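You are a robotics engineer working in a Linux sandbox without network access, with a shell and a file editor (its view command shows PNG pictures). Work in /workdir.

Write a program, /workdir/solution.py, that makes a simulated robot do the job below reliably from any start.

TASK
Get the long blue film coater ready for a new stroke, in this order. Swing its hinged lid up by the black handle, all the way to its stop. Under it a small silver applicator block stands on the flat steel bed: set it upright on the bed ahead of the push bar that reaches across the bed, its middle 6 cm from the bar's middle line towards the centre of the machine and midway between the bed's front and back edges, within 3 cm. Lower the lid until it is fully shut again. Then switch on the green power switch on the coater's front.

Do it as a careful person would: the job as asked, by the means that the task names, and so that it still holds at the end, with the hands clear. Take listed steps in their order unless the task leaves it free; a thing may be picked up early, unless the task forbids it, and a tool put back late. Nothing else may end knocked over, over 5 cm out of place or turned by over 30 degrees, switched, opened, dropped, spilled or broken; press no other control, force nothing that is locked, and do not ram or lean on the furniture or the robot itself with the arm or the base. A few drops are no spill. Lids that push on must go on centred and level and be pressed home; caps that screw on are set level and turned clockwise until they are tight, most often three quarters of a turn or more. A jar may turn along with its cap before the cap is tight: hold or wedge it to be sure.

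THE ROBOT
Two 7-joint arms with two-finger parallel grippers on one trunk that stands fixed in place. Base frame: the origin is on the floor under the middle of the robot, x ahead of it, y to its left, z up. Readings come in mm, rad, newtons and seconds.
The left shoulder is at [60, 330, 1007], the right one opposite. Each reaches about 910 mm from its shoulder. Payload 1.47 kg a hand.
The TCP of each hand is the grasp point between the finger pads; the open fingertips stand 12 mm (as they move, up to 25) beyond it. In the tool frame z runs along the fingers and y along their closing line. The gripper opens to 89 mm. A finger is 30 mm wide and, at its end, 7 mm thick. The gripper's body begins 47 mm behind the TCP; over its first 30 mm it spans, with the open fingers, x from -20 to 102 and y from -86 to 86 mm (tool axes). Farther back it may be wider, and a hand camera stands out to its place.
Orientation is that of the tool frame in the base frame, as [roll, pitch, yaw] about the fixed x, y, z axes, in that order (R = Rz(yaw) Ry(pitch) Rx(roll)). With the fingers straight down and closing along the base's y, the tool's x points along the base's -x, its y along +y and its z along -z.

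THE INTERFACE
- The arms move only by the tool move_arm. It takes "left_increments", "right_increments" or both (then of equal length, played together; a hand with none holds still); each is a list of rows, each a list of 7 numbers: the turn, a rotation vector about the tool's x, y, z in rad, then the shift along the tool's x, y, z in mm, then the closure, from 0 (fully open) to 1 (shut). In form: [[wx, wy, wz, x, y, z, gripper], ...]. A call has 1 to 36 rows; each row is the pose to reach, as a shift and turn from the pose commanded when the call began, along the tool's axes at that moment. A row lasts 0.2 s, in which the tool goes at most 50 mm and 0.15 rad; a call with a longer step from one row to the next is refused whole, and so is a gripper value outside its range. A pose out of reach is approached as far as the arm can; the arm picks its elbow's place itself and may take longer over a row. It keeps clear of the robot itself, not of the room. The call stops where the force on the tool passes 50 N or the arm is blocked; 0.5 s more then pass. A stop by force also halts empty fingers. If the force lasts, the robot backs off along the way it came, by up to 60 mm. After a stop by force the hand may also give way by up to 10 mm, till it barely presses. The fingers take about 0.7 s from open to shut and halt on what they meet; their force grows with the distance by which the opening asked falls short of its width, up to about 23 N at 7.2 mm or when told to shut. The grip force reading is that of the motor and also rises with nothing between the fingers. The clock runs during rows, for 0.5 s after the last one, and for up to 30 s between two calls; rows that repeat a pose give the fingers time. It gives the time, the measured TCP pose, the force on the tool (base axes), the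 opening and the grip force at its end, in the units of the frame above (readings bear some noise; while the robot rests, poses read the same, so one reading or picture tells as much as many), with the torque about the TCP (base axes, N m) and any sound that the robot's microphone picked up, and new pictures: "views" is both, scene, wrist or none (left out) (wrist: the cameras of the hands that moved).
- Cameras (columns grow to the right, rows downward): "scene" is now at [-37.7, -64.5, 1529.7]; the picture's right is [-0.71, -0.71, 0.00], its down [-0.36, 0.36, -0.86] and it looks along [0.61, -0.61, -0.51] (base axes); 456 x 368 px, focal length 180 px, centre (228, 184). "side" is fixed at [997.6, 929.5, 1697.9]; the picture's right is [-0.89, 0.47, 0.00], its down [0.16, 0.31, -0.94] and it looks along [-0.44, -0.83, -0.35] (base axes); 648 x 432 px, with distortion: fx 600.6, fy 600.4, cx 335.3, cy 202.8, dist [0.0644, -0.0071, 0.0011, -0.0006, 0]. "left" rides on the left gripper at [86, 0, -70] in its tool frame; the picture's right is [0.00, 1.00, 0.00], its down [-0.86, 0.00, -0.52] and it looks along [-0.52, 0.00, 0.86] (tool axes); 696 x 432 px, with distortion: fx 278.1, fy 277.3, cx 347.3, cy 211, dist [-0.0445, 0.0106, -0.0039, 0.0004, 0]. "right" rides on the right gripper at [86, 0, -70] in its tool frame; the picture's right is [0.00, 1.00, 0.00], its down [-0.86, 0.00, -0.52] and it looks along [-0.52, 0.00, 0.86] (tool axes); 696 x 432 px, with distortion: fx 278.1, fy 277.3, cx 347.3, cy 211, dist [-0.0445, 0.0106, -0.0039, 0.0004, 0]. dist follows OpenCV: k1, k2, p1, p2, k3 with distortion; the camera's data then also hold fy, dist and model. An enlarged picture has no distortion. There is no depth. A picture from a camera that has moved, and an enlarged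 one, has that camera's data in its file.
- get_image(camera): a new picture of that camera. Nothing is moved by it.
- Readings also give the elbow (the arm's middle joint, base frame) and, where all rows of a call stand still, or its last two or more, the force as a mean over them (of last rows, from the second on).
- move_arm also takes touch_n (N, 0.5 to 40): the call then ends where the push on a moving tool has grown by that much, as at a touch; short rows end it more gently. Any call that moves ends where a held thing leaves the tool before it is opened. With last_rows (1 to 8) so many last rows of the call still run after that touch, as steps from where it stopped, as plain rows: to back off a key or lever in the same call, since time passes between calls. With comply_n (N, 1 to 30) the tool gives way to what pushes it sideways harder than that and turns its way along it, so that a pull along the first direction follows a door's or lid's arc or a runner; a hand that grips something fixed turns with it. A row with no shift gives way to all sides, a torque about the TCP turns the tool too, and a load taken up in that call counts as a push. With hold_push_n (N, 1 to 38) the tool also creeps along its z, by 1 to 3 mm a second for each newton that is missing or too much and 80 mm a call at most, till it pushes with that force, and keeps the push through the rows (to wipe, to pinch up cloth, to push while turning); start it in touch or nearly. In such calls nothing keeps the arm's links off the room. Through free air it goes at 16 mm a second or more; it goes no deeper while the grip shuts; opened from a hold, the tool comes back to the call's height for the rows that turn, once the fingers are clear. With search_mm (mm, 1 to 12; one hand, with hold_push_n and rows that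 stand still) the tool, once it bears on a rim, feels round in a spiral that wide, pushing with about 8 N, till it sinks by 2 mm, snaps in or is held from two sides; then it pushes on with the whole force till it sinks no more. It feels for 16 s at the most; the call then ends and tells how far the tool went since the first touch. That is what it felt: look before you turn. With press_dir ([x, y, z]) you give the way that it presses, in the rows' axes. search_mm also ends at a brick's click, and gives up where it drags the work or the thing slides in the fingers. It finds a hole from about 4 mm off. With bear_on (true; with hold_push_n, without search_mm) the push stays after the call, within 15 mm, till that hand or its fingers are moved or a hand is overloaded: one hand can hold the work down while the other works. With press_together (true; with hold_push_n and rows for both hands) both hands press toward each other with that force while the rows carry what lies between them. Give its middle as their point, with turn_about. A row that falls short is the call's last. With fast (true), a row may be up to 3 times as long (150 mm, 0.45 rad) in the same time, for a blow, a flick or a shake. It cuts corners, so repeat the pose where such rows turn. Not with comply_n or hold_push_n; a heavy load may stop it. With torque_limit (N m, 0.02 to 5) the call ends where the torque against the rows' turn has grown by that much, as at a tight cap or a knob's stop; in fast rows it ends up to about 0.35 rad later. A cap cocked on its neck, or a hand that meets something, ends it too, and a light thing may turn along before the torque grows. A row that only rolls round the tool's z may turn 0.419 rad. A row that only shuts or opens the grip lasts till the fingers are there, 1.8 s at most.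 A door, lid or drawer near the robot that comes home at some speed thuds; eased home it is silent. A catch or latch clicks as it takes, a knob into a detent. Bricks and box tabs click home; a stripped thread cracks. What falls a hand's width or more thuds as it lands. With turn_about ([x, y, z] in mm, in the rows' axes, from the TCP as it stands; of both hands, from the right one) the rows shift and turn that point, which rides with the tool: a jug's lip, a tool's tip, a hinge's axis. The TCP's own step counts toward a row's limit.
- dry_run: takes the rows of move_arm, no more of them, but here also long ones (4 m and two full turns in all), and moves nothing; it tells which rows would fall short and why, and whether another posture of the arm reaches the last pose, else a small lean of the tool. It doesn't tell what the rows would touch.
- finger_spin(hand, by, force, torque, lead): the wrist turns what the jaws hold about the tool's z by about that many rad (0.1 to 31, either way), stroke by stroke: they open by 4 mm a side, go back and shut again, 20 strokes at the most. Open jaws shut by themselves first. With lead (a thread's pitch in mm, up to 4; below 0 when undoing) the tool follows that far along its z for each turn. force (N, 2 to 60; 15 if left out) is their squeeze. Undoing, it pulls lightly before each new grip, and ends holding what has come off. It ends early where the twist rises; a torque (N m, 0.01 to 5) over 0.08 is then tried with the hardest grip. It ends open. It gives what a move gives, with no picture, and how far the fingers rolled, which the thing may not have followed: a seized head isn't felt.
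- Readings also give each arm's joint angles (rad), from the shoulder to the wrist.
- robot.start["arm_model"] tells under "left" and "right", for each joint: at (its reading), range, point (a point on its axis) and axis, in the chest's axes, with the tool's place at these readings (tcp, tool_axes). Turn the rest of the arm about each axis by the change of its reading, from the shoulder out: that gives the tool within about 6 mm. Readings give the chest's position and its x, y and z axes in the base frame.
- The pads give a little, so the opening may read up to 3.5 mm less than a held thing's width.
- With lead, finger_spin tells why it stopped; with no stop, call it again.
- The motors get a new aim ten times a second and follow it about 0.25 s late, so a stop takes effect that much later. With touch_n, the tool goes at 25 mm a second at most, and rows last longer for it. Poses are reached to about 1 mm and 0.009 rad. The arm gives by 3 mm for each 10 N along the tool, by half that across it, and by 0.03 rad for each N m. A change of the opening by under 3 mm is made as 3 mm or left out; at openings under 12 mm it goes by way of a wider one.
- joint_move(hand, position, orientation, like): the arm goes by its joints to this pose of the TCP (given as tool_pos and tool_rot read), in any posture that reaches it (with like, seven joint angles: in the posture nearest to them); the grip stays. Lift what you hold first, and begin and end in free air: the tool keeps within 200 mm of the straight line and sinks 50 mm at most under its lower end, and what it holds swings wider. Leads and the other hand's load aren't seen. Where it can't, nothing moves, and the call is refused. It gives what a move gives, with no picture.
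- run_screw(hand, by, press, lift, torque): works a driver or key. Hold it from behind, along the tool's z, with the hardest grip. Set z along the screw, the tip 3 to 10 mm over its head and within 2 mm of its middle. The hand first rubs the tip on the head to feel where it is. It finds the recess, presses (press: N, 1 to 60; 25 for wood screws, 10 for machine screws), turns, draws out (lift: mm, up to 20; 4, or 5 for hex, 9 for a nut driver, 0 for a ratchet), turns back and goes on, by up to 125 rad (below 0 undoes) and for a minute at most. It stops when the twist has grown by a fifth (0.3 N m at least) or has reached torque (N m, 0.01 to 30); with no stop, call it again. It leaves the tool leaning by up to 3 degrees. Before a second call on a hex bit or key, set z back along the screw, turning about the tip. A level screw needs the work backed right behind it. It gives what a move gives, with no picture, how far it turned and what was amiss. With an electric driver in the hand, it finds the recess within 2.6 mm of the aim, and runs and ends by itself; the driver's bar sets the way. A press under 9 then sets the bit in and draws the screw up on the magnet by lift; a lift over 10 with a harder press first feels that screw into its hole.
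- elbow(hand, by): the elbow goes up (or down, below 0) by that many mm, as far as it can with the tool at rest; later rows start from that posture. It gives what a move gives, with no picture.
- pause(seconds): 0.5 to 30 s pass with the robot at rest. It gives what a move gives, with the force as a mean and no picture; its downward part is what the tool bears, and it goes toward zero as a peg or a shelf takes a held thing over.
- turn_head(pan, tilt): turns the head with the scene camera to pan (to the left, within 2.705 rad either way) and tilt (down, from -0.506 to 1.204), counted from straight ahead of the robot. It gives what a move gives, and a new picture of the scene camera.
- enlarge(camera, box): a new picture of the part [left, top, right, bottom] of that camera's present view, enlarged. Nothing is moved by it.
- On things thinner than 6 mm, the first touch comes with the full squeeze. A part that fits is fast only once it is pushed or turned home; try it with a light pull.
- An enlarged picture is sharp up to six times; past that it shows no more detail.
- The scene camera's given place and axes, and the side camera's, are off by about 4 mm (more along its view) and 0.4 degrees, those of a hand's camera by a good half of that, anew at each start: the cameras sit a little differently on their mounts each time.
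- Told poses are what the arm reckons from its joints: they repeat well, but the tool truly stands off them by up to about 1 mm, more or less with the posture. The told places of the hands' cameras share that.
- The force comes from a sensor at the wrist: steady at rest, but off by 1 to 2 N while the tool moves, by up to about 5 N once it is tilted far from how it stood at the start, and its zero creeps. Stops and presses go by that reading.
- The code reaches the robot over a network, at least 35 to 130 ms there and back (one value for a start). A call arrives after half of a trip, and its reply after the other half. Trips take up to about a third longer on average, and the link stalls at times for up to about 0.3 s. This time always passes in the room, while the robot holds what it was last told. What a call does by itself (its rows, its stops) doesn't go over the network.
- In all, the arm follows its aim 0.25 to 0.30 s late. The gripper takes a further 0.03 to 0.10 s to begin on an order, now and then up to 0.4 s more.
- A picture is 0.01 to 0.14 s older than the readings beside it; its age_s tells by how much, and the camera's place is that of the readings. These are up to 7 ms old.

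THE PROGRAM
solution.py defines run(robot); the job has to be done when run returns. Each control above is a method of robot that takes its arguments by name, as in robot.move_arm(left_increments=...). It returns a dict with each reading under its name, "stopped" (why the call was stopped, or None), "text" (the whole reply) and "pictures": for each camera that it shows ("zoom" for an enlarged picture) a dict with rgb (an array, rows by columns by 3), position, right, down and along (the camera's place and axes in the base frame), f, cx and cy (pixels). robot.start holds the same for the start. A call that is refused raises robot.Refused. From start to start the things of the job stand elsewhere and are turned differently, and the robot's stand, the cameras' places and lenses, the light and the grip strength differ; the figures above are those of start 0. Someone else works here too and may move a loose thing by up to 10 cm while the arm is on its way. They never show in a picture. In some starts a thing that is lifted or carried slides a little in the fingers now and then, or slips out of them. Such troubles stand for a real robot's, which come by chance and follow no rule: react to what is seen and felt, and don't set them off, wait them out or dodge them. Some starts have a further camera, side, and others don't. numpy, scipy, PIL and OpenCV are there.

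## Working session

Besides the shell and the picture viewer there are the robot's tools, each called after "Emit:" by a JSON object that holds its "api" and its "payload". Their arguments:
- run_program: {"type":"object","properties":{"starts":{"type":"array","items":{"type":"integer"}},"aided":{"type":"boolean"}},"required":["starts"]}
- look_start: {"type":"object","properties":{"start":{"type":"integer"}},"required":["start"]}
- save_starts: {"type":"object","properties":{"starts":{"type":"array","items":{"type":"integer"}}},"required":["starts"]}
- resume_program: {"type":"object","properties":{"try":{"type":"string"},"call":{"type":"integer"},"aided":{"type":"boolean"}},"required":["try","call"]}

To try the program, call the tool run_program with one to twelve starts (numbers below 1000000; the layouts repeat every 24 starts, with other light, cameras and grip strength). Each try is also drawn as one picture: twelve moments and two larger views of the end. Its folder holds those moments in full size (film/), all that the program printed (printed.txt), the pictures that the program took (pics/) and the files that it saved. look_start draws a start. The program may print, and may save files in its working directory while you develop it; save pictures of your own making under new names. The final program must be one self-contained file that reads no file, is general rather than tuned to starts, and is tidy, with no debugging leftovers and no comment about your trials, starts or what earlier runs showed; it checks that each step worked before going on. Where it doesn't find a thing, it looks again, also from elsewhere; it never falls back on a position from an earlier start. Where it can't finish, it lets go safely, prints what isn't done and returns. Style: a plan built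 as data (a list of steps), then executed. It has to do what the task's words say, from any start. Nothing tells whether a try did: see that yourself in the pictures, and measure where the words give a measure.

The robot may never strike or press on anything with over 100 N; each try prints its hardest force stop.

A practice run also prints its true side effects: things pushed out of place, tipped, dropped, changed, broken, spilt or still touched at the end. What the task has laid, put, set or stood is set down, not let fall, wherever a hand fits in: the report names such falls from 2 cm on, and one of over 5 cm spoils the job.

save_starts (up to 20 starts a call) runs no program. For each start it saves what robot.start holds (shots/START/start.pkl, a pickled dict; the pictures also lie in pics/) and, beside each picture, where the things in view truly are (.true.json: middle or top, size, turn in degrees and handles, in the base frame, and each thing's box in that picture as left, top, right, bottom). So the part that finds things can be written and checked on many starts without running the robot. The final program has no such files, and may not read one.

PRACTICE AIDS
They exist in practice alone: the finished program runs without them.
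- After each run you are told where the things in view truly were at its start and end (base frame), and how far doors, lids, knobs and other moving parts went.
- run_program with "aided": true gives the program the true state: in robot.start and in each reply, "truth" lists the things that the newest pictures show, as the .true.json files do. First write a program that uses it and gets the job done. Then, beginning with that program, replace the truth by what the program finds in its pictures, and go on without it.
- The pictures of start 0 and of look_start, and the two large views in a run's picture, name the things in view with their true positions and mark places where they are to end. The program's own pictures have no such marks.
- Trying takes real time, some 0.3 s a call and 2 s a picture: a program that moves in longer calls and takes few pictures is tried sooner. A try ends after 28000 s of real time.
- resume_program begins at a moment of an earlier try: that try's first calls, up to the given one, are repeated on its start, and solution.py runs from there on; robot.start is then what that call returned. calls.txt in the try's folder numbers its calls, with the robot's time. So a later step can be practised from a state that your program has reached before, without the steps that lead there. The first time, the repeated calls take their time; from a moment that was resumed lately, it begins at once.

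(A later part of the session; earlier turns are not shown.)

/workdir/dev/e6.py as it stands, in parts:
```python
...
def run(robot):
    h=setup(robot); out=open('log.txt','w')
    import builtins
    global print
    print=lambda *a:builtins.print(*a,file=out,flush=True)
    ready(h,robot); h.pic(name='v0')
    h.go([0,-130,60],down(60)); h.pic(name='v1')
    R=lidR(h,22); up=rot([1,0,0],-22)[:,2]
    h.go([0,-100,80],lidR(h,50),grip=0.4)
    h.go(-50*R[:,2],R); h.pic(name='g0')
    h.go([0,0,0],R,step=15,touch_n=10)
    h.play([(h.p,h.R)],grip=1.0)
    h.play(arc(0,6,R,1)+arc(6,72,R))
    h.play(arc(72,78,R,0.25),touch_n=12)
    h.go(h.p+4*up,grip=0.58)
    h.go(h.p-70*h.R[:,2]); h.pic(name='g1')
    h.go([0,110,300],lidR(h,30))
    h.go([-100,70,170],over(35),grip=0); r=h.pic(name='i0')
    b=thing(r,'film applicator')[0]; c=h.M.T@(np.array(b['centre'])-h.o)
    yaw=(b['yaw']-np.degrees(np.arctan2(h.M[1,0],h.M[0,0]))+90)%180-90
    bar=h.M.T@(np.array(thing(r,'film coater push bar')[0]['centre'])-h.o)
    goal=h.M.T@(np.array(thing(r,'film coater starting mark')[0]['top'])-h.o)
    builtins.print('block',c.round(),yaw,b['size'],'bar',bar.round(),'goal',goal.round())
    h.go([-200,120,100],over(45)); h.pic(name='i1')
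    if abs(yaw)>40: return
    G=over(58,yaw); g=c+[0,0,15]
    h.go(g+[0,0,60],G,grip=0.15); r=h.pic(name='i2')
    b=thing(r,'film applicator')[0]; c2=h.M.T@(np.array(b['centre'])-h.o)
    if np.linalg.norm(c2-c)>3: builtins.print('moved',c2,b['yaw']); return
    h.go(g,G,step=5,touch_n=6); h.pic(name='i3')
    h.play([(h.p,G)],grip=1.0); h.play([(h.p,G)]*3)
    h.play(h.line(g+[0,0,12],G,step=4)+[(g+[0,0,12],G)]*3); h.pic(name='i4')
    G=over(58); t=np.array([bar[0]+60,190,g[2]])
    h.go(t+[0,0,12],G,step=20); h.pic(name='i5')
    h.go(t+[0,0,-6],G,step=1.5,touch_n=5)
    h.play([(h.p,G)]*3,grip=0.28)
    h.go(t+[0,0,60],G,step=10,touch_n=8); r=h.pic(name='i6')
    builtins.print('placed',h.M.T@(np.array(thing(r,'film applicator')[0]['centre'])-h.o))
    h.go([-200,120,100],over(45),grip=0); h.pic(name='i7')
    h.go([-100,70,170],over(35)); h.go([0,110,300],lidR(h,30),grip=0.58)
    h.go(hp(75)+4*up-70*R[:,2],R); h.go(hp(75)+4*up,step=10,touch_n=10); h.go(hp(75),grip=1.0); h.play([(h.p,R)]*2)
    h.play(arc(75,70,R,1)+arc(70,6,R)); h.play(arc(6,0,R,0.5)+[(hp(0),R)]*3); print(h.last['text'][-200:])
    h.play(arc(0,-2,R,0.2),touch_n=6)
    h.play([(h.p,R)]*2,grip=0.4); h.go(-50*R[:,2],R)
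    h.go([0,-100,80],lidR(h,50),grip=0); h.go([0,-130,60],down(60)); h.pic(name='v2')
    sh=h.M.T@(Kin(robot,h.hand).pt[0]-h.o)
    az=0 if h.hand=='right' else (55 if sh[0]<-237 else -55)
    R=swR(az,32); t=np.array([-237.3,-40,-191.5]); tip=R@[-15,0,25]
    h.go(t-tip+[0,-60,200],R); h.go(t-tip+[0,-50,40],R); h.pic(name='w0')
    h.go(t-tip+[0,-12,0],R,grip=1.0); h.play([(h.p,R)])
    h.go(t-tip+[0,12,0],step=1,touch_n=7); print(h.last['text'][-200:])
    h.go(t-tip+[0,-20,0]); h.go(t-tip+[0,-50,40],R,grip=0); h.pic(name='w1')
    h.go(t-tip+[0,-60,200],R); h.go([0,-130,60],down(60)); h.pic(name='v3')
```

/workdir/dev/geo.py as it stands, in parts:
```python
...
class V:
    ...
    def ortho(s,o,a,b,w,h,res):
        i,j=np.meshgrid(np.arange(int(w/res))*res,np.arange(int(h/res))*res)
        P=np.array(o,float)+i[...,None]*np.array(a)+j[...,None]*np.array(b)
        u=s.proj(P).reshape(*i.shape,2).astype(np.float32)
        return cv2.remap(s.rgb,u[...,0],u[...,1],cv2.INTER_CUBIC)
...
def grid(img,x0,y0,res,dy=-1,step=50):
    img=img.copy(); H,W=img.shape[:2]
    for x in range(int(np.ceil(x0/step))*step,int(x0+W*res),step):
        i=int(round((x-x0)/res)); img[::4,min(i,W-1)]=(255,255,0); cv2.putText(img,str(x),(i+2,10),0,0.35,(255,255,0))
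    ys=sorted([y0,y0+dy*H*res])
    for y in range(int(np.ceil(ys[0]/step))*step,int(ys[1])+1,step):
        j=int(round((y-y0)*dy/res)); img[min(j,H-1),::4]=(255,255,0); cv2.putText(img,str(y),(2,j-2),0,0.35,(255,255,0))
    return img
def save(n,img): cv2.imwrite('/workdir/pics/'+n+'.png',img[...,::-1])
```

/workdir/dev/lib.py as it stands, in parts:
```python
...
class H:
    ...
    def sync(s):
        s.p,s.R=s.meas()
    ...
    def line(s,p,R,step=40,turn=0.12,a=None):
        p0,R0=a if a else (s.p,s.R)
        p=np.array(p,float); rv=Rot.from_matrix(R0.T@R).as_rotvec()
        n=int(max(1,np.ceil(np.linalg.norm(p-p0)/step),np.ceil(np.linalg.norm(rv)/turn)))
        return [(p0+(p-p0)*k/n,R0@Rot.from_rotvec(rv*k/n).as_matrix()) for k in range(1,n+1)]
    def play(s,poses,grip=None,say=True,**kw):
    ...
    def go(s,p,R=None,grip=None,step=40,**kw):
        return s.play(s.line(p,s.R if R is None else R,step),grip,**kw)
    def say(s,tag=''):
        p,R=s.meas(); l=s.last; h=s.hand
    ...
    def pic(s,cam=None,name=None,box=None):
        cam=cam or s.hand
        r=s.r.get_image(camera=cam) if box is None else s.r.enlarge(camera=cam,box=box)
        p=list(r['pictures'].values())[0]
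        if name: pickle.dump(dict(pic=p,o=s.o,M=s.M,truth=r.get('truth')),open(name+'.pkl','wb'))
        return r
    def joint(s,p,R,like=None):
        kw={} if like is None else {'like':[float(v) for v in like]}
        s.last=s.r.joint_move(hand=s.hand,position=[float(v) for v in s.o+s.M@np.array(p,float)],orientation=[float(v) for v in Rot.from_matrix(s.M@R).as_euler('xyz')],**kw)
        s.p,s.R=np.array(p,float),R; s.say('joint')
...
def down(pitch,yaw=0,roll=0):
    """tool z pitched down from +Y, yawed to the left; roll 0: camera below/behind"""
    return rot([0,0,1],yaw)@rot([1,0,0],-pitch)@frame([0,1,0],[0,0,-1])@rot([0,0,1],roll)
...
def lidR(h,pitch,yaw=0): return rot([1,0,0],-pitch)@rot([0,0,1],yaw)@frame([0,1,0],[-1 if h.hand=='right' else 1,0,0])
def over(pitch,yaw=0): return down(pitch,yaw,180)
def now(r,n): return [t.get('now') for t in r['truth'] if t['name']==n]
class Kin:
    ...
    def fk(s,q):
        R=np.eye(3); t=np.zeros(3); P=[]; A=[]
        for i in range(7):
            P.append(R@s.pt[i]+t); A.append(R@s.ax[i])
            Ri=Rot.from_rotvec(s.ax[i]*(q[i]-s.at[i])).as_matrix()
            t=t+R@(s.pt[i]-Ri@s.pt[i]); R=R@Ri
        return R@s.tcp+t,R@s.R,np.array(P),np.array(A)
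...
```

```bash
cd /workdir; sed -E 's/T \[[^]]*\] //; s/ +/ /g; s/the commanded pose now.*//' runs/009_start0/log.txt | tail -n +8 | cut -c1-260; echo;  sed -E 's/T \[[^]]*\] //; s/ +/ /g; s/the commanded pose now.*//' runs/009_start9/log.txt | grep '^ t' | tail -n 23 | cut -c1-200
```

```text
 t 13.2 p [-0.21 -0.21 -0.3 ] err [-0.21 -0.21 -0.3 ] 0.005 F [-1.48 -1.06 -2. ] w 52.8 g 0.0 q [-0.74 -0.99 0.66 2.81 -0.6 0.25 -0.32] elb [ 200. -562. 109.] 
 t 14.4 p [-0.07 -0.07 0.6 ] err [-0.07 -0.07 0.6 ] 0.006 F [-1.27 -0.14 0.1 ] w 21.5 g 23.0 q [-0.74 -1. 0.66 2.8 -0.6 0.25 -0.32] elb [ 200. -562. 109.] 
 t 21.6 p [ 0.07 258.45 339.7 ] err [ 0.07 0.27 -1.65] 0.009 F [-1.84 -2.69 -5.3 ] w 21.2 g 22.8 q [-0.73 0.13 0.49 1.15 -0.72 0.87 -0.89] elb [ 194. -257. 200.] 
 t 25.4 p [ 0.07 277.96 345.4 ] err [ 0.07 -17.2 -5.1 ] 0.009 F [ -0.21 -5.44 -10.4 ] w 21.2 g 22.5 q [-0.69 0.23 0.49 1.01 -0.76 0.92 -0.91] elb [ 188. -230. 190.] stopped in row 16 (right hand): the force on the tool changed by as much as was asked; 
 t 27.1 p [ 0.21 279.66 349.2 ] err [0.14 0.2 0.09] 0.007 F [-1.63 -1.06 -1.8 ] w 37.1 g 0.0 q [-0.68 0.24 0.49 0.98 -0.76 0.93 -0.93] elb [ 187. -226. 188.] 
 t 28.9 p [ -0.42 214.54 376.4 ] err [-0.28 -0.16 0.73] 0.006 F [-1.48 -1.2 -1.9 ] w 37.1 g 0.0 q [-0.71 0.05 0.5 1.11 -0.67 0.96 -0.93] elb [ 194. -279. 205.] 
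 t 30.4 p [ 2.9 110.66 298.5 ] err [ 2.9 0.66 -1.5 ] 0.011 F [-1.13 -0.42 -2.2 ] w 37.1 g 0.1 q [-0.68 -0.37 0.39 1.66 -0.41 0.91 -0.94] elb [ 210. -401. 206.] 
 t 33.9 p [-97.72 70.29 169.6 ] err [ 2.28 0.29 -0.4 ] 0.008 F [-0.99 -0.71 -1.5 ] w 88.7 g 0.0 q [-1.04 -0.52 0.85 1.91 -0.25 0.81 0.79] elb [ 156. -440. 186.] 
 t 35.5 p [-198.91 119.01 99.5 ] err [ 1.09 -0.99 -0.5 ] 0.013 F [-0.92 -1.06 -1. ] w 88.7 g 0.1 q [-1.91 -0.34 1.82 1.54 -0.27 0.94 0.9 ] elb [ 101. -340. 186.] 
 t 37.2 p [-122.26 210.51 32.5 ] err [ 1.48 0.49 -0.5 ] 0.012 F [-0.57 -0. -1. ] w 76.0 g 0.2 q [-2.42 -0.41 2.07 1.49 0.08 0.95 0.52] elb [ 86. -283. 173.] 
 t 40.4 p [-122.05 210.86 -27. ] err [1.7 0.85 0. ] 0.012 F [-0.42 -0. -0.6 ] w 76.0 g 0.1 q [-2.38 -0.44 2.06 1.65 0.11 0.79 0.53] elb [ 78. -289. 170.] 
 t 42.2 p [-122.26 210.65 -26.6 ] err [1.48 0.64 0.4 ] 0.010 F [-0.42 -0.85 -0.6 ] w 49.9 g 23.0 q [-2.38 -0.44 2.06 1.65 0.11 0.79 0.53] elb [ 79. -288. 170.] 
 t 43.5 p [-122.26 210.65 -26.6 ] err [1.48 0.64 0.4 ] 0.010 F [-0.57 -0.57 -0.7 ] w 49.9 g 22.6 q [-2.38 -0.44 2.06 1.65 0.11 0.79 0.53] elb [ 79. -288. 170.] 
 t 45.3 p [-121.98 210.65 -14.6 ] err [1.77 0.64 0.4 ] 0.010 F [-0.42 0.14 -6.2 ] w 49.9 g 22.9 q [-2.4 -0.42 2.08 1.62 0.09 0.82 0.54] elb [ 82. -286. 172.] 
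 t 48.0 p [-300.45 190.28 -15.6 ] err [ 2.3 0.28 -0.6 ] 0.009 F [-0.21 -0.07 -5.7 ] w 49.9 g 22.3 q [-2.67 -0.91 2.24 0.77 0.31 1.23 0.71] elb [ -3. -220. 69.] 
 t 50.9 p [-300.87 189.72 -26.6 ] err [ 1.87 -0.28 6.4 ] 0.011 F [ 0.49 -1.2 -2.6 ] w 49.9 g 23.2 q [-2.64 -0.9 2.23 0.84 0.32 1.19 0.71] elb [ -5. -228. 71.] stopped in row 11 (right hand): the force on the tool changed by as much as was asked; 
 t 52.1 p [-301.02 190. -26.1 ] err [-0.14 0.28 0.5 ] 0.005 F [-0.35 -0.21 -0.6 ] w 63.5 g 0.0 q [-2.66 -0.92 2.23 0.8 0.32 1.22 0.72] elb [ -5. -224. 68.] 
 t 54.3 p [-300.45 190. 7.6 ] err [ 2.3 -0. -25.4] 0.004 F [-0.28 -0. -0.9 ] w 63.5 g 0.1 q [-2.88 -1.04 2.29 0.34 0.35 1.46 0.76] elb [ 9. -170. 33.] 
 t 56.2 p [-198.27 119.36 74.3 ] err [ 1.73 -0.64 -25.7 ] 0.005 F [-0.85 -0.57 -0.8 ] w 88.7 g 0.1 q [-1.82 -0.56 1.59 1.63 0.08 0.86 0.72] elb [ 62. -373. 162.] 
 t 58.6 p [-99.42 69.16 144.3 ] err [ 0.58 -0.84 -25.7 ] 0.005 F [-0.92 -0.35 -1.6 ] w 88.7 g 0.1 q [-1.22 -0.68 0.96 1.98 0.03 0.74 0.64] elb [ 116. -465. 162.] 
 t 62.8 p [ 1.77 108.82 274.7 ] err [ 1.77 -1.18 -25.3 ] 0.008 F [-1.2 -0.64 -1.8 ] w 37.1 g 0.0 q [-0.82 -0.43 0.48 1.75 -0.33 0.85 -0.96] elb [ 196. -418. 200.] 
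 t 64.3 p [ 2.19 212.34 350.4 ] err [ 2.19 -0.8 -25.94] 0.007 F [-0.92 -0.78 -2.1 ] w 37.1 g 0.1 q [-0.9 -0.04 0.62 1.29 -0.63 0.86 -0.9 ] elb [ 197. -303. 209.] 
 t 66.9 p [ 0.57 240.7 345.1 ] err [ 0.57 -37.35 -5.02] 0.022 F [-1.56 -1.27 -1.5 ] w 37.7 g 0.1 q [-0.88 0.05 0.62 1.24 -0.7 0.83 -0.87] elb [ 199. -278. 205.] stopped in row 5 (right hand): the force on the tool changed by as much as was asked; 
 t 68.2 p [ -0.28 246.5 358.3 ] err [ -0.28 -30.05 11.89] 0.018 F [-1.48 -6.29 -1. ] w 21.2 g 0.7 q [-0.85 0.1 0.63 1.16 -0.74 0.85 -0.87] elb [ 198. -264. 202.] stopped in row 1 (right hand): the force on the tool passed its limit at 50 N (the readings are fr
 t 69.3 p [ 0.85 244.38 359.5 ] err [ 1.13 -2.12 1.2 ] 0.006 F [-0.57 -5.52 -0.3 ] w 0.0 g 18.2 q [-0.84 0.13 0.64 1.1 -0.73 0.92 -0.91] elb [ 196. -258. 200.] 
 t 70.3 p [ -0. 244.94 360.6 ] err [ -0. 242.22 322.59] 0.011 F [-0.14 -5.37 -1.6 ] w 0.0 g 18.4 q [-0.83 0.13 0.64 1.1 -0.74 0.92 -0.9 ] elb [ 197. -257. 200.] stopped in row 2 (right hand): the force on the tool passed its limit at 50 N (the readings are fro

 t 54.2 p [-200.82 120.63 99.7 ] err [-0.82 0.63 -0.3 ] 0.005 F [-0.14 0.14 0.6 ] w 88.7 g 0.1 q [-0.72 -0.57 0.07 2.27 -0.11 0.67 0.21] elb [-263. -452. 190.] 
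 t 55.6 p [-101.12 70.99 169.6 ] err [-1.12 0.99 -0.4 ] 0.005 F [-0.14 -0. -0.5 ] w 88.7 g 0.1 q [-0.75 -0.71 0.33 2.22 -0.17 0.7 0.47] elb [-248. -491. 170.] 
 t 59.0 p [ 0.49 110.95 300.4 ] err [0.49 0.95 0.4 ] 0.004 F [-0.42 -0.42 -0.3 ] w 36.7 g 0.0 q [-0.56 -0.27 0.41 1.54 -0.56 1.01 -0.81] elb [-245. -373. 210.] 
 t 60.5 p [ 0.14 213.83 376.6 ] err [0.14 0.68 0.26] 0.007 F [-0.07 -0.49 -0.4 ] w 36.7 g 0.1 q [-0.53 0.15 0.45 0.98 -0.79 1.06 -0.88] elb [-214. -256. 197.] 
 t 63.9 p [ -0.85 279.17 349.6 ] err [-0.85 1.12 -0.52] 0.006 F [-0.57 0.28 -0.4 ] w 36.7 g 0.0 q [-0.51 0.34 0.42 0.82 -0.83 1.02 -0.9 ] elb [-199. -207. 175.] 
 t 64.7 p [ 1.2 278.11 344.2 ] err [ 1.2 1.55 -2.21] 0.007 F [ 0.64 -1.48 -0.2 ] w 21.6 g 28.0 q [-0.52 0.32 0.42 0.87 -0.83 0.99 -0.89] elb [-202. -212. 178.] 
 t 65.6 p [ 1.2 278.11 344.2 ] err [ 1.2 1.55 -2.21] 0.007 F [ 1.84 -1.41 0. ] w 21.6 g 28.0 q [-0.52 0.32 0.42 0.87 -0.83 0.99 -0.89] elb [-202. -212. 179.] 
 t 72.4 p [ 0.35 1.77 38.1 ] err [ 0.35 -0.96 0.09] 0.006 F [ 1.56 -2.83 -0.2 ] w 21.6 g 28.1 q [-0.62 -0.84 0.6 2.61 -0.81 0.45 -0.15] elb [-260. -529. 144.] 
 t 76.0 p [0.42 0.28 0. ] err [0.42 0.28 0. ] 0.007 F [ 2.97 0. -0.1 ] w 21.6 g 27.9 q [-0.69 -0.85 0.68 2.68 -0.87 0.38 -0.03] elb [-245. -534. 139.] 
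 t 77.6 p [0.35 0.21 0. ] err [ 0.35 0.23 12.71] 0.006 F [ 0.92 -0.21 0.2 ] w 21.6 g 28.0 q [-0.68 -0.85 0.68 2.68 -0.87 0.38 -0.03] elb [-246. -533. 139.] stopped in row 5 (left hand): the force on t
 t 78.6 p [-0.28 0.71 -0.2 ] err [-0.64 0.49 -0.2 ] 0.008 F [-0.07 -0.78 -0.2 ] w 53.2 g 0.0 q [-0.67 -0.84 0.67 2.68 -0.86 0.39 -0.05] elb [-248. -531. 141.] 
 t 79.5 p [ -1.2 -46.32 18.8 ] err [-1.2 0.04 0.07] 0.006 F [-0.21 -0.78 -0.1 ] w 53.2 g 0.0 q [-0.45 -0.95 0.61 2.7 -0.73 0.57 -0.15] elb [-300. -549. 121.] 
 t 81.1 p [ -0.71 -99.98 80.2 ] err [-0.71 0.02 0.2 ] 0.009 F [-0.64 -0.78 0.3 ] w 88.7 g 0.0 q [-0.17 -0.78 0.36 2.28 -0.31 1.18 -0.58] elb [-342. -488. 159.] 
 t 84.5 p [ -0.21 -130.04 60.2 ] err [-0.21 -0.04 0.2 ] 0.007 F [ 0. -0.71 -0.2 ] w 88.7 g 0.0 q [ 0.28 -0.68 0.1 2.23 -0.41 1.39 -1.96] elb [-383. -413. 175.] 
 t 86.9 p [-227.76 -125.79 17.7 ] err [-1.31 0.17 1.6 ] 0.010 F [ 0.42 -0.14 -0.8 ] w 88.7 g 0.1 q [ 0.27 -0.92 0.15 2.63 -0.84 1.91 -2.42] elb [-430. -444. 134.] 
 t 88.5 p [-227.9 -116.74 -142.7 ] err [-1.46 -0.77 1.2 ] 0.010 F [ 0.64 -0.07 -0.5 ] w 88.7 g 0.0 q [ 0.25 -0.74 0.12 2.96 -0.83 1.56 -2.04] elb [-392. -424. 167.] 
 t 89.5 p [-228.04 -78.56 -183.6 ] err [-1.6 -0.59 0.3 ] 0.006 F [ 0.42 -0.28 -0.8 ] w 0.0 g 19.3 q [ 0.14 -0.51 0.02 2.94 -1.01 1.36 -1.92] elb [-335. -397. 196.] 
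 t 90.3 p [-227.97 -78.63 -183.6 ] err [-1.53 -0.66 0.3 ] 0.005 F [ 0.42 -0.28 -0.7 ] w 0.0 g 19.5 q [ 0.14 -0.52 0.02 2.94 -1.01 1.36 -1.92] elb [-337. -398. 196.] 
 t 94.8 p [-227.9 -62.15 -182.6 ] err [-1.46 -8.19 1.3 ] 0.005 F [ 0.49 -1.2 -0.6 ] w 0.0 g 19.9 q [ 0.11 -0.47 -0.01 2.91 -1.07 1.33 -1.92] elb [-326. -391. 200.] stopped in row 20 (left hand): the f
 t 95.6 p [-226.49 -85.91 -184.5 ] err [-0.04 0.06 -0.6 ] 0.003 F [ 0.49 -0.07 -0.6 ] w 0.0 g 19.1 q [ 0.16 -0.53 0.04 2.95 -0.99 1.37 -1.91] elb [-340. -400. 195.] 
 t 97.1 p [-226.42 -115.68 -144.2 ] err [ 0.03 0.29 -0.3 ] 0.002 F [ 0.57 -0.14 -0.6 ] w 88.7 g 0.0 q [ 0.25 -0.74 0.12 2.96 -0.83 1.55 -2.04] elb [-392. -423. 167.] 
 t 98.7 p [-226.27 -125.44 16.1 ] err [ 0.17 0.53 -0. ] 0.006 F [ 0. -0.28 -1. ] w 88.7 g 0.0 q [ 0.27 -0.92 0.15 2.63 -0.84 1.91 -2.41] elb [-431. -443. 134.] 
 t 101.1 p [ 0.21 -129.75 60. ] err [0.21 0.25 0. ] 0.004 F [-0.21 -0.35 -0.1 ] w 88.7 g 0.0 q [ 0.29 -0.68 0.1 2.23 -0.42 1.39 -1.94] elb [-383. -412. 175.] 
```

```bash
cd /workdir/dev; python3 - <<'E'
s=open('lib.py').read()
s=s.replace("""        return s.play(s.line(p,s.R if R is None else R,step),grip,**kw)
""","""        R=s.R if R is None else R
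        s.sync()
        return s.play(s.line(p,R,step),grip,**kw)
""")
s+='''
def upright(h,robot,p,R):
    k=Kin(robot,h.hand); sg=k.ax[0,2]
    P=h.o+h.M@np.array(p,float); Q=h.M@R; d=P-247*Q[:,2]-k.pt[0]
    best=None
    for q7 in (-2,0,2):
        q=np.array([sg*np.arctan2(d[1],d[0]),-0.4,0,2.0,0,1.2,q7]); k.rng[2]=0; k.rng[5,0]=0.05
        for _ in range(100):
            t,S,Pt,A=k.fk(q); e=np.r_[(P-t)/300,Rot.from_matrix(Q@S.T).as_rotvec()]
            if np.linalg.norm(e)<1e-3: break
            J=np.vstack([np.cross(A,t-Pt).T/300,A.T]); J[:,2]=0
            dq=J.T@np.linalg.solve(J@J.T+1e-3*np.eye(6),e)
            q=np.clip(q+dq*min(1,0.3/np.abs(dq).max()),k.rng[:,0],k.rng[:,1])
        else: continue
        if best is None or np.abs(q).sum()<np.abs(best).sum(): best=q
    return best
def settle(h,robot):
    q=upright(h,robot,h.p,h.R); q0=np.array(h.last[h.hand+'_joint angles'])
    k=Kin(robot,h.hand)
    dev=max(np.linalg.norm(k.fk(q0+(q-q0)*t)[0]-k.fk(q0)[0]) for t in np.linspace(0,1,9))
    print('settle',q0,'->',q,'dev',round(dev))
    if np.abs(q-q0).max()>0.3 and dev<50: h.joint(h.p,h.R,q)
'''
open('lib.py','w').write(s)
s=open('e6.py').read()
s=s.replace("h.go([0,-100,80],lidR(h,50),grip=0.4)\n","h.go([0,-100,60],lidR(h,35),grip=0.4); settle(h,robot)\n")
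s=s.replace("h.go([-100,70,170],over(35),grip=0); r=","h.go([-100,70,170],over(35),grip=0); settle(h,robot); r=")
s=s.replace("h.go(g+[0,0,60],G,grip=0.15)","h.go(g-70*G[:,2],G,grip=0.18)")
s=s.replace("h.go(t+[0,0,60],G,step=10,touch_n=8)","h.go(t-70*G[:,2],G,step=10,touch_n=8)")
s=s.replace("h.go([0,110,300],lidR(h,30),grip=0.58)","h.go([0,110,300],lidR(h,30),grip=0.58); settle(h,robot)")
s=s.replace("h.go([0,-100,80],lidR(h,50),grip=0); h.go([0,-130,60],down(60));","h.go([0,-100,60],lidR(h,35),grip=0); h.go([0,-130,60],down(60)); settle(h,robot);")
s=s.replace("    if np.linalg.norm(c2-c)>3: builtins.print('moved',c2,b['yaw']); return\n","""    if np.linalg.norm(c2-c)>3:
        yaw=(b['yaw']-np.degrees(np.arctan2(h.M[1,0],h.M[0,0]))+90)%180-90
        builtins.print('moved',c2,yaw); G=over(58,yaw); g=c2+[0,0,15]; h.go(g-70*G[:,2],G); h.pic(name='i2b')
""")
s=s.replace("    h.go(t-tip+[0,-60,200],R); h.go([0,-130,60],down(60)); h.pic(name='v3')","    h.go(t-tip+[0,-60,200],R); h.go([0,-130,60],down(60)); h.pic(name='v3')")
open('e6.py','w').write(s)
E
cat lib.py e6.py > ../solution.py
```

```text
(no output)
```

Emit:
{"api": "run_program", "payload": {"starts": [0,4,10,1], "aided": true}}

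```text
start 0: the program ran to its end; ended at 109 s after 65 calls; force stops 0; side effects: none; picture: runs/010_start0/film.png
truly, at the start (base frame, mm): film coater lid middle [610.0, -547.0, 1128.0], turned to -0.0 degrees (shut 0.0, open 75.0); film coater power switch middle [601.0, -219.0, 892.0], turned to -12.0 degrees (shut -12.0, open 12.0); film coater speed dial middle [341.0, -468.0, 906.0], turned to 0.0 degrees (shut 0.0, open 120.0); film coater home button middle [412.0, -400.0, 885.0], slid to -0.0 (shut 0.0, open 2.0); film coater coat button middle [443.0, -369.0, 885.0], slid to -0.0 (shut 0.0, open 2.0); film coater vacuum button middle [473.0, -339.0, 885.0], slid to -0.0 (shut 0.0, open 2.0); film coater heat button middle [543.0, -272.0, 874.0], slid to -0.0 (shut 0.0, open 2.0)
truly, at the end (base frame, mm): film coater lid middle [610.0, -547.0, 1128.0], turned to -0.0 degrees (shut 0.0, open 75.0); film coater power switch middle [601.0, -219.0, 892.0], turned to 12.0 degrees (shut -12.0, open 12.0); film coater coat button middle [443.0, -369.0, 885.0], slid to -0.0 (shut 0.0, open 2.0); film coater home button middle [412.0, -400.0, 885.0], slid to -0.0 (shut 0.0, open 2.0); film coater vacuum button middle [473.0, -339.0, 885.0], slid to -0.0 (shut 0.0, open 2.0); film coater speed dial middle [341.0, -468.0, 906.0], turned to 0.0 degrees (shut 0.0, open 120.0); film coater heat button middle [543.0, -272.0, 874.0], slid to -0.0 (shut 0.0, open 2.0)
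truly, parts that move: film coater lid turns from 0 (shut) to 75 (open) degrees: -0 at the start, -0 to 75 on the way, -0 at the end; film coater power switch turns from -12 (shut) to 12 (open) degrees: -12 at the start, -12 to 12 on the way, 12 at the end; film coater speed dial turns from 0 (shut) to 120 (open) degrees: 0 at the start, 0 to 0 on the way, 0 at the end; film coater home button slides from 0 (shut) to 2 (open) mm: -0 at the start, -0 to -0 on the way, -0 at the end; film coater coat button slides from 0 (shut) to 2 (open) mm: -0 at the start, -0 to -0 on the way, -0 at the end; film coater vacuum button slides from 0 (shut) to 2 (open) mm: -0 at the start, -0 to -0 on the way, -0 at the end; film coater heat button slides from 0 (shut) to 2 (open) mm: -0 at the start, -0 to -0 on the way, -0 at the end; film coater push bar slides from 0 (shut) to 200 (open) mm: 0 at the start, 0 to 0 on the way, 0 at the end
block [-124.  210.  -42.] 0.0 [50.0, 100.0, 40.0] bar [-363.  216.  -37.] goal [-298.  192.  -54.]
placed [-303.35  193.04  -42.  ]

start 4: the program ran to its end; ended at 110 s after 65 calls; force stops 0; side effects: none; picture: runs/010_start4/film.png
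truly, at the start (base frame, mm): film coater lid middle [547.0, 610.0, 1128.0], turned to -0.0 degrees (shut 0.0, open 75.0); film coater power switch middle [219.0, 601.0, 892.0], turned to -12.0 degrees (shut -12.0, open 12.0); film coater heat button middle [272.0, 543.0, 874.0], slid to -0.0 (shut 0.0, open 2.0); film coater vacuum button middle [339.0, 473.0, 885.0], slid to -0.0 (shut 0.0, open 2.0)
truly, at the end (base frame, mm): film coater lid middle [547.0, 610.0, 1128.0], turned to -0.0 degrees (shut 0.0, open 75.0); film coater power switch middle [219.0, 601.0, 892.0], turned to 12.0 degrees (shut -12.0, open 12.0); film coater coat button middle [369.0, 443.0, 885.0], slid to -0.0 (shut 0.0, open 2.0); film coater home button middle [400.0, 412.0, 885.0], slid to -0.0 (shut 0.0, open 2.0); film coater speed dial middle [468.0, 341.0, 906.0], turned to 0.0 degrees (shut 0.0, open 120.0); film coater vacuum button middle [339.0, 473.0, 885.0], slid to -0.0 (shut 0.0, open 2.0); film coater heat button middle [272.0, 543.0, 874.0], slid to -0.0 (shut 0.0, open 2.0)
truly, parts that move: film coater lid turns from 0 (shut) to 75 (open) degrees: -0 at the start, -0 to 75 on the way, -0 at the end; film coater power switch turns from -12 (shut) to 12 (open) degrees: -12 at the start, -12 to 12 on the way, 12 at the end; film coater heat button slides from 0 (shut) to 2 (open) mm: -0 at the start, -0 to -0 on the way, -0 at the end; film coater vacuum button slides from 0 (shut) to 2 (open) mm: -0 at the start, -0 to -0 on the way, -0 at the end; film coater speed dial turns from 0 (shut) to 120 (open) degrees: 0 at the start, 0 to 0 on the way, 0 at the end; film coater coat button slides from 0 (shut) to 2 (open) mm: -0 at the start, -0 to -0 on the way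, -0 at the end; film coater home button slides from 0 (shut) to 2 (open) mm: -0 at the start, -0 to -0 on the way, -0 at the end; film coater push bar slides from 0 (shut) to 200 (open) mm: 0 at the start, 0 to 0 on the way, 0 at the end
block [-199.  260.  -41.] 0.0 [50.0, 100.0, 40.0] bar [-363.  216.  -37.] goal [-298.  192.  -54.]
placed [-302.64  190.92  -42.  ]

start 10: the program ran to its end; ended at 109 s after 66 calls; force stops 0; side effects: none; picture: runs/010_start10/film.png
truly, at the start (base frame, mm): film coater lid middle [539.0, -618.0, 1128.0], turned to -0.0 degrees (shut 0.0, open 75.0); film coater power switch middle [530.0, -290.0, 892.0], turned to -12.0 degrees (shut -12.0, open 12.0); film coater vacuum button middle [403.0, -410.0, 885.0], slid to -0.0 (shut 0.0, open 2.0); film coater coat button middle [372.0, -440.0, 885.0], slid to -0.0 (shut 0.0, open 2.0); film coater home button middle [342.0, -470.0, 885.0], slid to -0.0 (shut 0.0, open 2.0); film coater heat button middle [472.0, -343.0, 874.0], slid to -0.0 (shut 0.0, open 2.0); film coater speed dial middle [270.0, -539.0, 906.0], turned to 0.0 degrees (shut 0.0, open 120.0)
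truly, at the end (base frame, mm): film coater lid middle [539.0, -618.0, 1128.0], turned to -0.0 degrees (shut 0.0, open 75.0); film coater power switch middle [530.0, -290.0, 892.0], turned to 12.0 degrees (shut -12.0, open 12.0); film coater coat button middle [372.0, -440.0, 885.0], slid to -0.0 (shut 0.0, open 2.0); film coater home button middle [342.0, -470.0, 885.0], slid to -0.0 (shut 0.0, open 2.0); film coater vacuum button middle [403.0, -410.0, 885.0], slid to -0.0 (shut 0.0, open 2.0); film coater speed dial middle [270.0, -539.0, 906.0], turned to 0.0 degrees (shut 0.0, open 120.0); film coater heat button middle [472.0, -343.0, 874.0], slid to -0.0 (shut 0.0, open 2.0)
truly, parts that move: film coater lid turns from 0 (shut) to 75 (open) degrees: -0 at the start, -0 to 75 on the way, -0 at the end; film coater power switch turns from -12 (shut) to 12 (open) degrees: -12 at the start, -12 to 12 on the way, 12 at the end; film coater vacuum button slides from 0 (shut) to 2 (open) mm: -0 at the start, -0 to -0 on the way, -0 at the end; film coater coat button slides from 0 (shut) to 2 (open) mm: -0 at the start, -0 to -0 on the way, -0 at the end; film coater home button slides from 0 (shut) to 2 (open) mm: -0 at the start, -0 to -0 on the way, -0 at the end; film coater heat button slides from 0 (shut) to 2 (open) mm: -0 at the start, -0 to -0 on the way, -0 at the end; film coater speed dial turns from 0 (shut) to 120 (open) degrees: 0 at the start, 0 to 0 on the way, 0 at the end; film coater push bar slides from 0 (shut) to 200 (open) mm: 0 at the start, 0 to 0 on the way, 0 at the end
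block [-124.  212.  -42.] 0.0 [50.0, 100.0, 40.0] bar [-363.  216.  -37.] goal [-298.  192.  -54.]
placed [-301.23  190.92  -42.  ]

start 1: the program ran to its end; ended at 110 s after 68 calls; force stops 0; side effects: none; picture: runs/010_start1/film.png
truly, at the start (base frame, mm): film coater lid middle [575.0, -582.0, 1128.0], turned to -0.0 degrees (shut 0.0, open 75.0); film coater power switch middle [566.0, -255.0, 892.0], turned to -12.0 degrees (shut -12.0, open 12.0); film coater coat button middle [407.0, -405.0, 885.0], slid to -0.0 (shut 0.0, open 2.0); film coater home button middle [377.0, -435.0, 885.0], slid to -0.0 (shut 0.0, open 2.0); film coater vacuum button middle [438.0, -374.0, 885.0], slid to -0.0 (shut 0.0, open 2.0); film coater speed dial middle [306.0, -504.0, 906.0], turned to 0.0 degrees (shut 0.0, open 120.0); film coater heat button middle [507.0, -308.0, 874.0], slid to -0.0 (shut 0.0, open 2.0)
truly, at the end (base frame, mm): film coater lid middle [575.0, -582.0, 1128.0], turned to -0.0 degrees (shut 0.0, open 75.0); film coater power switch middle [566.0, -255.0, 892.0], turned to 12.0 degrees (shut -12.0, open 12.0); film coater coat button middle [407.0, -405.0, 885.0], slid to -0.0 (shut 0.0, open 2.0); film coater home button middle [377.0, -435.0, 885.0], slid to -0.0 (shut 0.0, open 2.0); film coater speed dial middle [306.0, -504.0, 906.0], turned to 0.0 degrees (shut 0.0, open 120.0); film coater vacuum button middle [438.0, -374.0, 885.0], slid to -0.0 (shut 0.0, open 2.0); film coater heat button middle [507.0, -308.0, 874.0], slid to -0.0 (shut 0.0, open 2.0)
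truly, parts that move: film coater lid turns from 0 (shut) to 75 (open) degrees: -0 at the start, -0 to 75 on the way, -0 at the end; film coater power switch turns from -12 (shut) to 12 (open) degrees: -12 at the start, -12 to 12 on the way, 12 at the end; film coater coat button slides from 0 (shut) to 2 (open) mm: -0 at the start, -0 to -0 on the way, -0 at the end; film coater home button slides from 0 (shut) to 2 (open) mm: -0 at the start, -0 to -0 on the way, -0 at the end; film coater vacuum button slides from 0 (shut) to 2 (open) mm: -0 at the start, -0 to -0 on the way, -0 at the end; film coater speed dial turns from 0 (shut) to 120 (open) degrees: 0 at the start, 0 to 0 on the way, 0 at the end; film coater heat button slides from 0 (shut) to 2 (open) mm: -0 at the start, -0 to -0 on the way, -0 at the end; film coater push bar slides from 0 (shut) to 200 (open) mm: 0 at the start, 0 to 0 on the way, -0 at the end
block [-179.  194.  -42.] 0.0 [50.0, 100.0, 40.0] bar [-363.  216.  -37.] goal [-298.  190.  -54.]
moved [-234.76  186.68  -42.  ] -3.0
placed [-327.39  198.7   -42.  ]
```

```bash
cd /workdir; cat > dev/lg.sh <<'E'
sed -E 's/T \[[^]]*\] //; s/ +/ /g; s/the commanded pose now.*//; s/elb \[[^]]*\]//' $1
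E
bash dev/lg.sh runs/010_start1/log.txt | sed -n 18,33p | cut -c1-260; grep -h settle runs/010_start*/log.txt | sed -E 's/ +/ /g'; cd dev; python3 - <<'E'
from geo import *
ims=[V(f'../runs/010_start1/{n}.pkl').rgb for n in ('i2','i2b','i3','i4','i5','i6')]
save('m',cv2.resize(np.vstack([np.hstack(ims[:3]),np.hstack(ims[3:])]),None,fx=0.7,fy=0.7,interpolation=cv2.INTER_AREA))
E
```

```text
settle [ 0.39 -0.41 -0.25 1.95 -0.94 1.09 1.16] -> [ 0.05 -0.4 0. 1.97 -0.81 0.99 1.09] dev 2
joint t 36.4 p [-99.91 69.93 169.5 ] err [ 0.09 -0.07 -0.5 ] 0.005 F [ 0.42 -0.71 1.1 ] w 88.3 g 0.1 q [ 0.05 -0.4 -0. 1.97 -0.81 0.99 1.09]  
 t 38.1 p [-200.46 120.14 100.2 ] err [-0.46 0.14 0.2 ] 0.007 F [ 0.21 -0.92 0.6 ] w 88.3 g 0.1 q [ 0.07 -0. 0.01 1.68 -0.69 1.01 1.1 ]  
 t 39.4 p [-178.47 157.4 33.9 ] err [0.42 0.04 1.54] 0.003 F [ 0.07 -0.49 0.8 ] w 73.1 g 0.2 q [-0.01 0.12 -0.04 1.62 -0.42 1.01 0.89]  
 t 40.7 p [-236.53 149.55 31.7 ] err [ 0.17 -0.08 -0.66] 0.005 F [-0.14 -0.28 0.4 ] w 73.1 g 0.1 q [ 0.06 0.27 -0.01 1.42 -0.46 1.12 1.02]  
 t 44.1 p [-235.25 179.25 -11.5 ] err [-0.49 -7.42 15.5 ] 0.005 F [ 0.71 -0.14 1.7 ] w 73.1 g 0.1 q [ 0.03 0.33 -0.03 1.46 -0.47 1.01 1.03]  stopped in row 13 (right hand): the force on the tool changed by as much as was asked; 
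 t 46.4 p [-235.04 177.77 -13.4 ] err [ 0.21 -1.48 -1.9 ] 0.006 F [ 0.35 -1.77 0.6 ] w 6.0 g 21.4 q [ 0.03 0.33 -0.04 1.46 -0.48 1.01 1.03]  
 t 47.6 p [-234.83 178.12 -13.4 ] err [ 0.42 -1.13 -1.9 ] 0.006 F [ 0.28 -1.13 0.7 ] w 6.0 g 20.5 q [ 0.03 0.33 -0.04 1.46 -0.48 1.01 1.03]  
 t 49.5 p [-234.48 185.69 -13.4 ] err [ 0.28 -0.99 1.6 ] 0.004 F [-0.85 -1.7 3.3 ] w 6.0 g 20.7 q [ 0.02 0.35 -0.04 1.44 -0.47 1.01 1.01]  
 t 51.0 p [-299.32 191.41 -13.3 ] err [3.43 1.41 1.7 ] 0.011 F [ 3.32 -1.06 5.7 ] w 6.0 g 20.8 q [ 0.07 0.56 -0.02 1.13 -0.46 1.11 0.98]  
 t 52.3 p [-300.31 191.7 -13.5 ] err [ 2.44 1.7 19.5 ] 0.011 F [0.99 0.57 1.7 ] w 6.0 g 21.5 q [ 0.08 0.56 -0.02 1.13 -0.46 1.11 0.99]  stopped in row 3 (right hand): the force on the tool changed by as much as was asked; 
 t 53.5 p [-300.94 190.49 -13.3 ] err [-0.64 -1.2 0.2 ] 0.012 F [ 2.62 -0.35 0.7 ] w 63.7 g 0.1 q [ 0.07 0.55 -0.01 1.13 -0.44 1.1 0.97]  
 t 56.5 p [-303.14 152.24 32.1 ] err [-0.39 -0.67 -0.26] 0.005 F [ 0.14 -0.57 0.6 ] w 63.9 g 0.1 q [ 0.12 0.47 -0.01 1.13 -0.46 1.2 0.99]  
 t 58.1 p [-201.03 120.7 98.8 ] err [-1.03 0.7 -1.2 ] 0.008 F [ 0.14 -0.71 0.2 ] w 88.8 g 0.1 q [ 0.13 0.01 -0.06 1.67 -0.68 1.02 1.09]  
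 t 59.6 p [-99.42 69.58 169.9 ] err [ 0.58 -0.42 -0.1 ] 0.006 F [ 0.71 -0.85 1.2 ] w 88.8 g 0.1 q [ 0.11 -0.4 -0.04 1.97 -0.84 1. 1.11]  
 t 63.9 p [ 0.35 109.11 300.9 ] err [ 0.35 -0.89 0.9 ] 0.007 F [ 0.64 -0.78 1.3 ] w 36.8 g 0.1 q [ 0.28 -0.44 -0.32 1.68 -0.86 1.09 -0.76]  
settle [-0.34 -1.11 0.5 2.6 -0.28 0.91 -0.63] -> [ 0.57 -0.89 0. 2.52 -0.96 1.36 -0.08] dev 16
settle [ 0.37 -0.27 -0.18 1.84 -0.92 1.1 1.21] -> [ 0.14 -0.27 0. 1.84 -0.86 1.06 1.17] dev 1
settle [ 0.67 -0.37 -0.5 1.57 -1. 1.23 -0.64] -> [-0.1 -0.32 0. 1.61 -0.69 1.03 -0.78] dev 11
settle [ 0.58 -0.8 -0.1 2.29 -0.57 1.5 -1.86] -> [ 0.41 -0.79 0. 2.29 -0.49 1.45 -1.94] dev 1
settle [-0.43 -1.31 0.44 2.7 -0.13 0.9 -0.87] -> [ 0.51 -1.09 0. 2.62 -0.93 1.37 -0.2 ] dev 20
settle [ 0.39 -0.41 -0.25 1.95 -0.94 1.09 1.16] -> [ 0.05 -0.4 0. 1.97 -0.81 0.99 1.09] dev 2
settle [ 0.28 -0.44 -0.32 1.68 -0.86 1.09 -0.76] -> [-0.23 -0.41 0. 1.71 -0.59 0.96 -0.91] dev 4
settle [ 0.51 -0.96 -0.09 2.36 -0.56 1.55 -1.95] -> [ 0.31 -0.95 0. 2.37 -0.46 1.47 -2.06] dev 1
settle [-0.48 -1.46 0.34 2.77 -0.08 0.94 -1.05] -> [ 0.41 -1.3 0. 2.7 -0.89 1.37 -0.36] dev 19
settle [ 0.36 -0.55 -0.28 2.05 -0.96 1.08 1.1 ] -> [-0.06 -0.52 0. 2.08 -0.75 0.92 0.98] dev 3
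settle [ 0.28 -0.54 -0.37 1.74 -0.86 1.07 -0.83] -> [-0.38 -0.48 0. 1.78 -0.46 0.89 -1.06] dev 9
settle [ 0.39 -1.11 -0.08 2.42 -0.54 1.58 -2.08] -> [ 0.17 -1.1 0. 2.43 -0.42 1.49 -2.22] dev 1
settle [-0.41 -1.35 0.4 2.72 -0.15 0.93 -0.89] -> [ 0.49 -1.15 0. 2.64 -0.92 1.38 -0.24] dev 18
settle [ 0.26 -0.92 -0.42 2.24 -1. 1.05 0.83] -> [-0.58 -0.79 0. 2.31 -0.26 0.68 0.32] dev 19
settle [-0.33 -0.43 0.04 1.73 -0.52 0.93 -0.97] -> [-0.27 -0.43 0. 1.73 -0.55 0.94 -0.95] dev 0
settle [ 0.44 -1. -0.07 2.38 -0.54 1.54 -2. ] -> [ 0.28 -1. 0. 2.39 -0.45 1.48 -2.1 ] dev 1
```

View /workdir/pics/m.png

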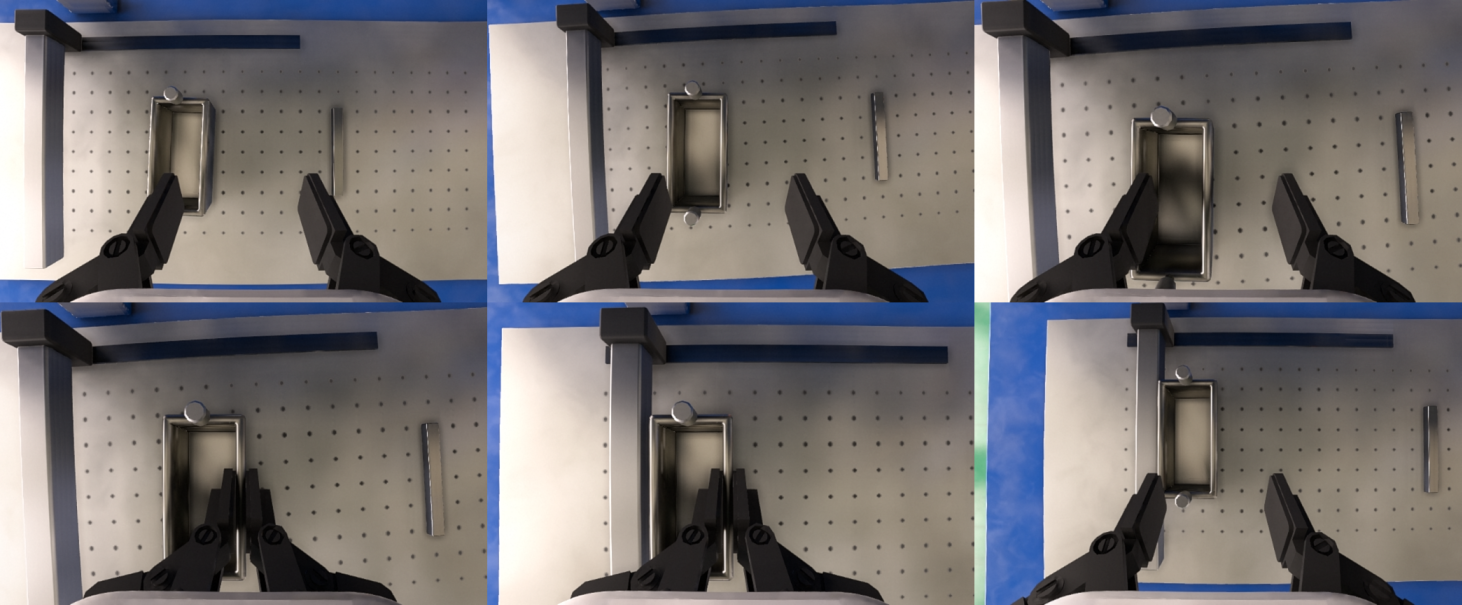

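```bash
cd /workdir/dev; python3 - <<'E'
from geo import *
rows=[]
for r in ('010_start0','010_start4','010_start10','009_start9'):
    ims=[]
    for n in ('i0','i1','i2','i6'):
        v=V(f'../runs/{r}/{n}.pkl'); b=[t for t in v.d['truth'] if t['name']=='film applicator'][0]
        c=v.d['M'].T@(np.array(b['centre'])-v.d['o'])
        im=v.ortho([c[0]-75,c[1]+75,-22],[1,0,0],[0,-1,0],150,150,0.5).copy()
        for x in (-25,25):
            for y in (-50,50): cv2.circle(im,(150+2*x,150+2*y),2,(255,0,0),-1)
        ims.append(im)
    rows.append(np.hstack(ims))
save('m',np.vstack(rows))
E
```

```text
(no output)
```

View /workdir/pics/m.png

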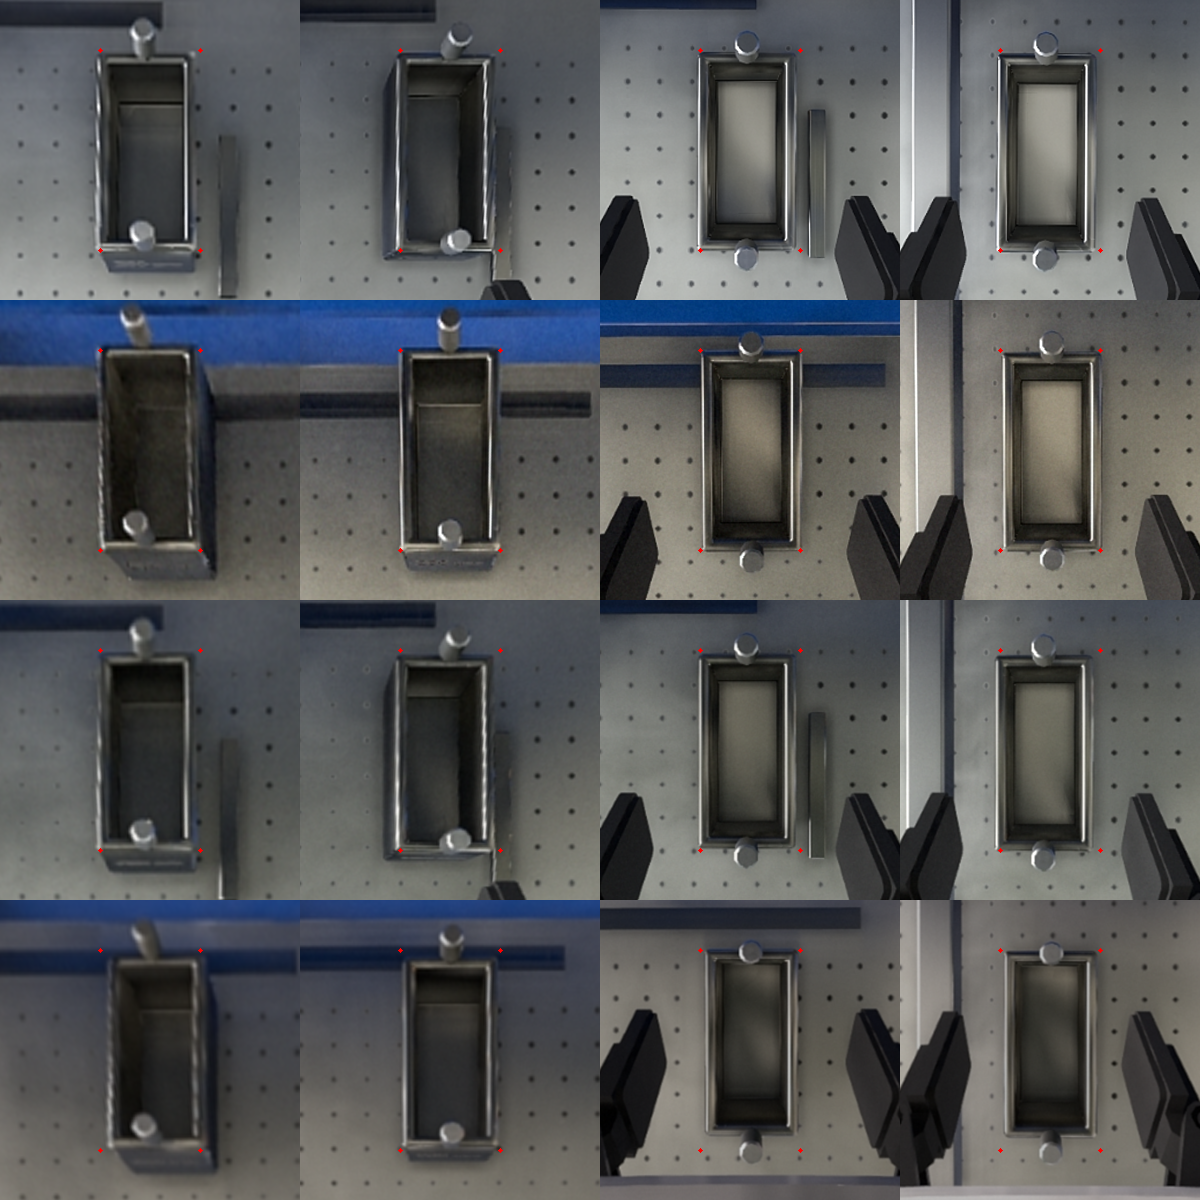

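```bash
cd /workdir/dev; python3 - <<'E'
from geo import *
ims=[V(f'../runs/010_start0/{n}.pkl').rgb for n in ('g0','g1','w1')]+[V(f'../runs/010_start4/{n}.pkl').rgb for n in ('v0','w1','v3')]
a=cv2.resize(np.vstack([np.hstack(ims[:3]),np.hstack(ims[3:])]),None,fx=0.7,fy=0.7,interpolation=cv2.INTER_AREA)
b=np.hstack([grid(V(f'../runs/010_start0/{n}.pkl').ortho([-270,-32,-120],[1,0,0],[0,0,-1],365.5,140,0.5),-270,-120,0.5) for n in ('v2','v3')])
save('m',np.vstack([a,b[:,:a.shape[1]]]))
E
```

```text
(no output)
```

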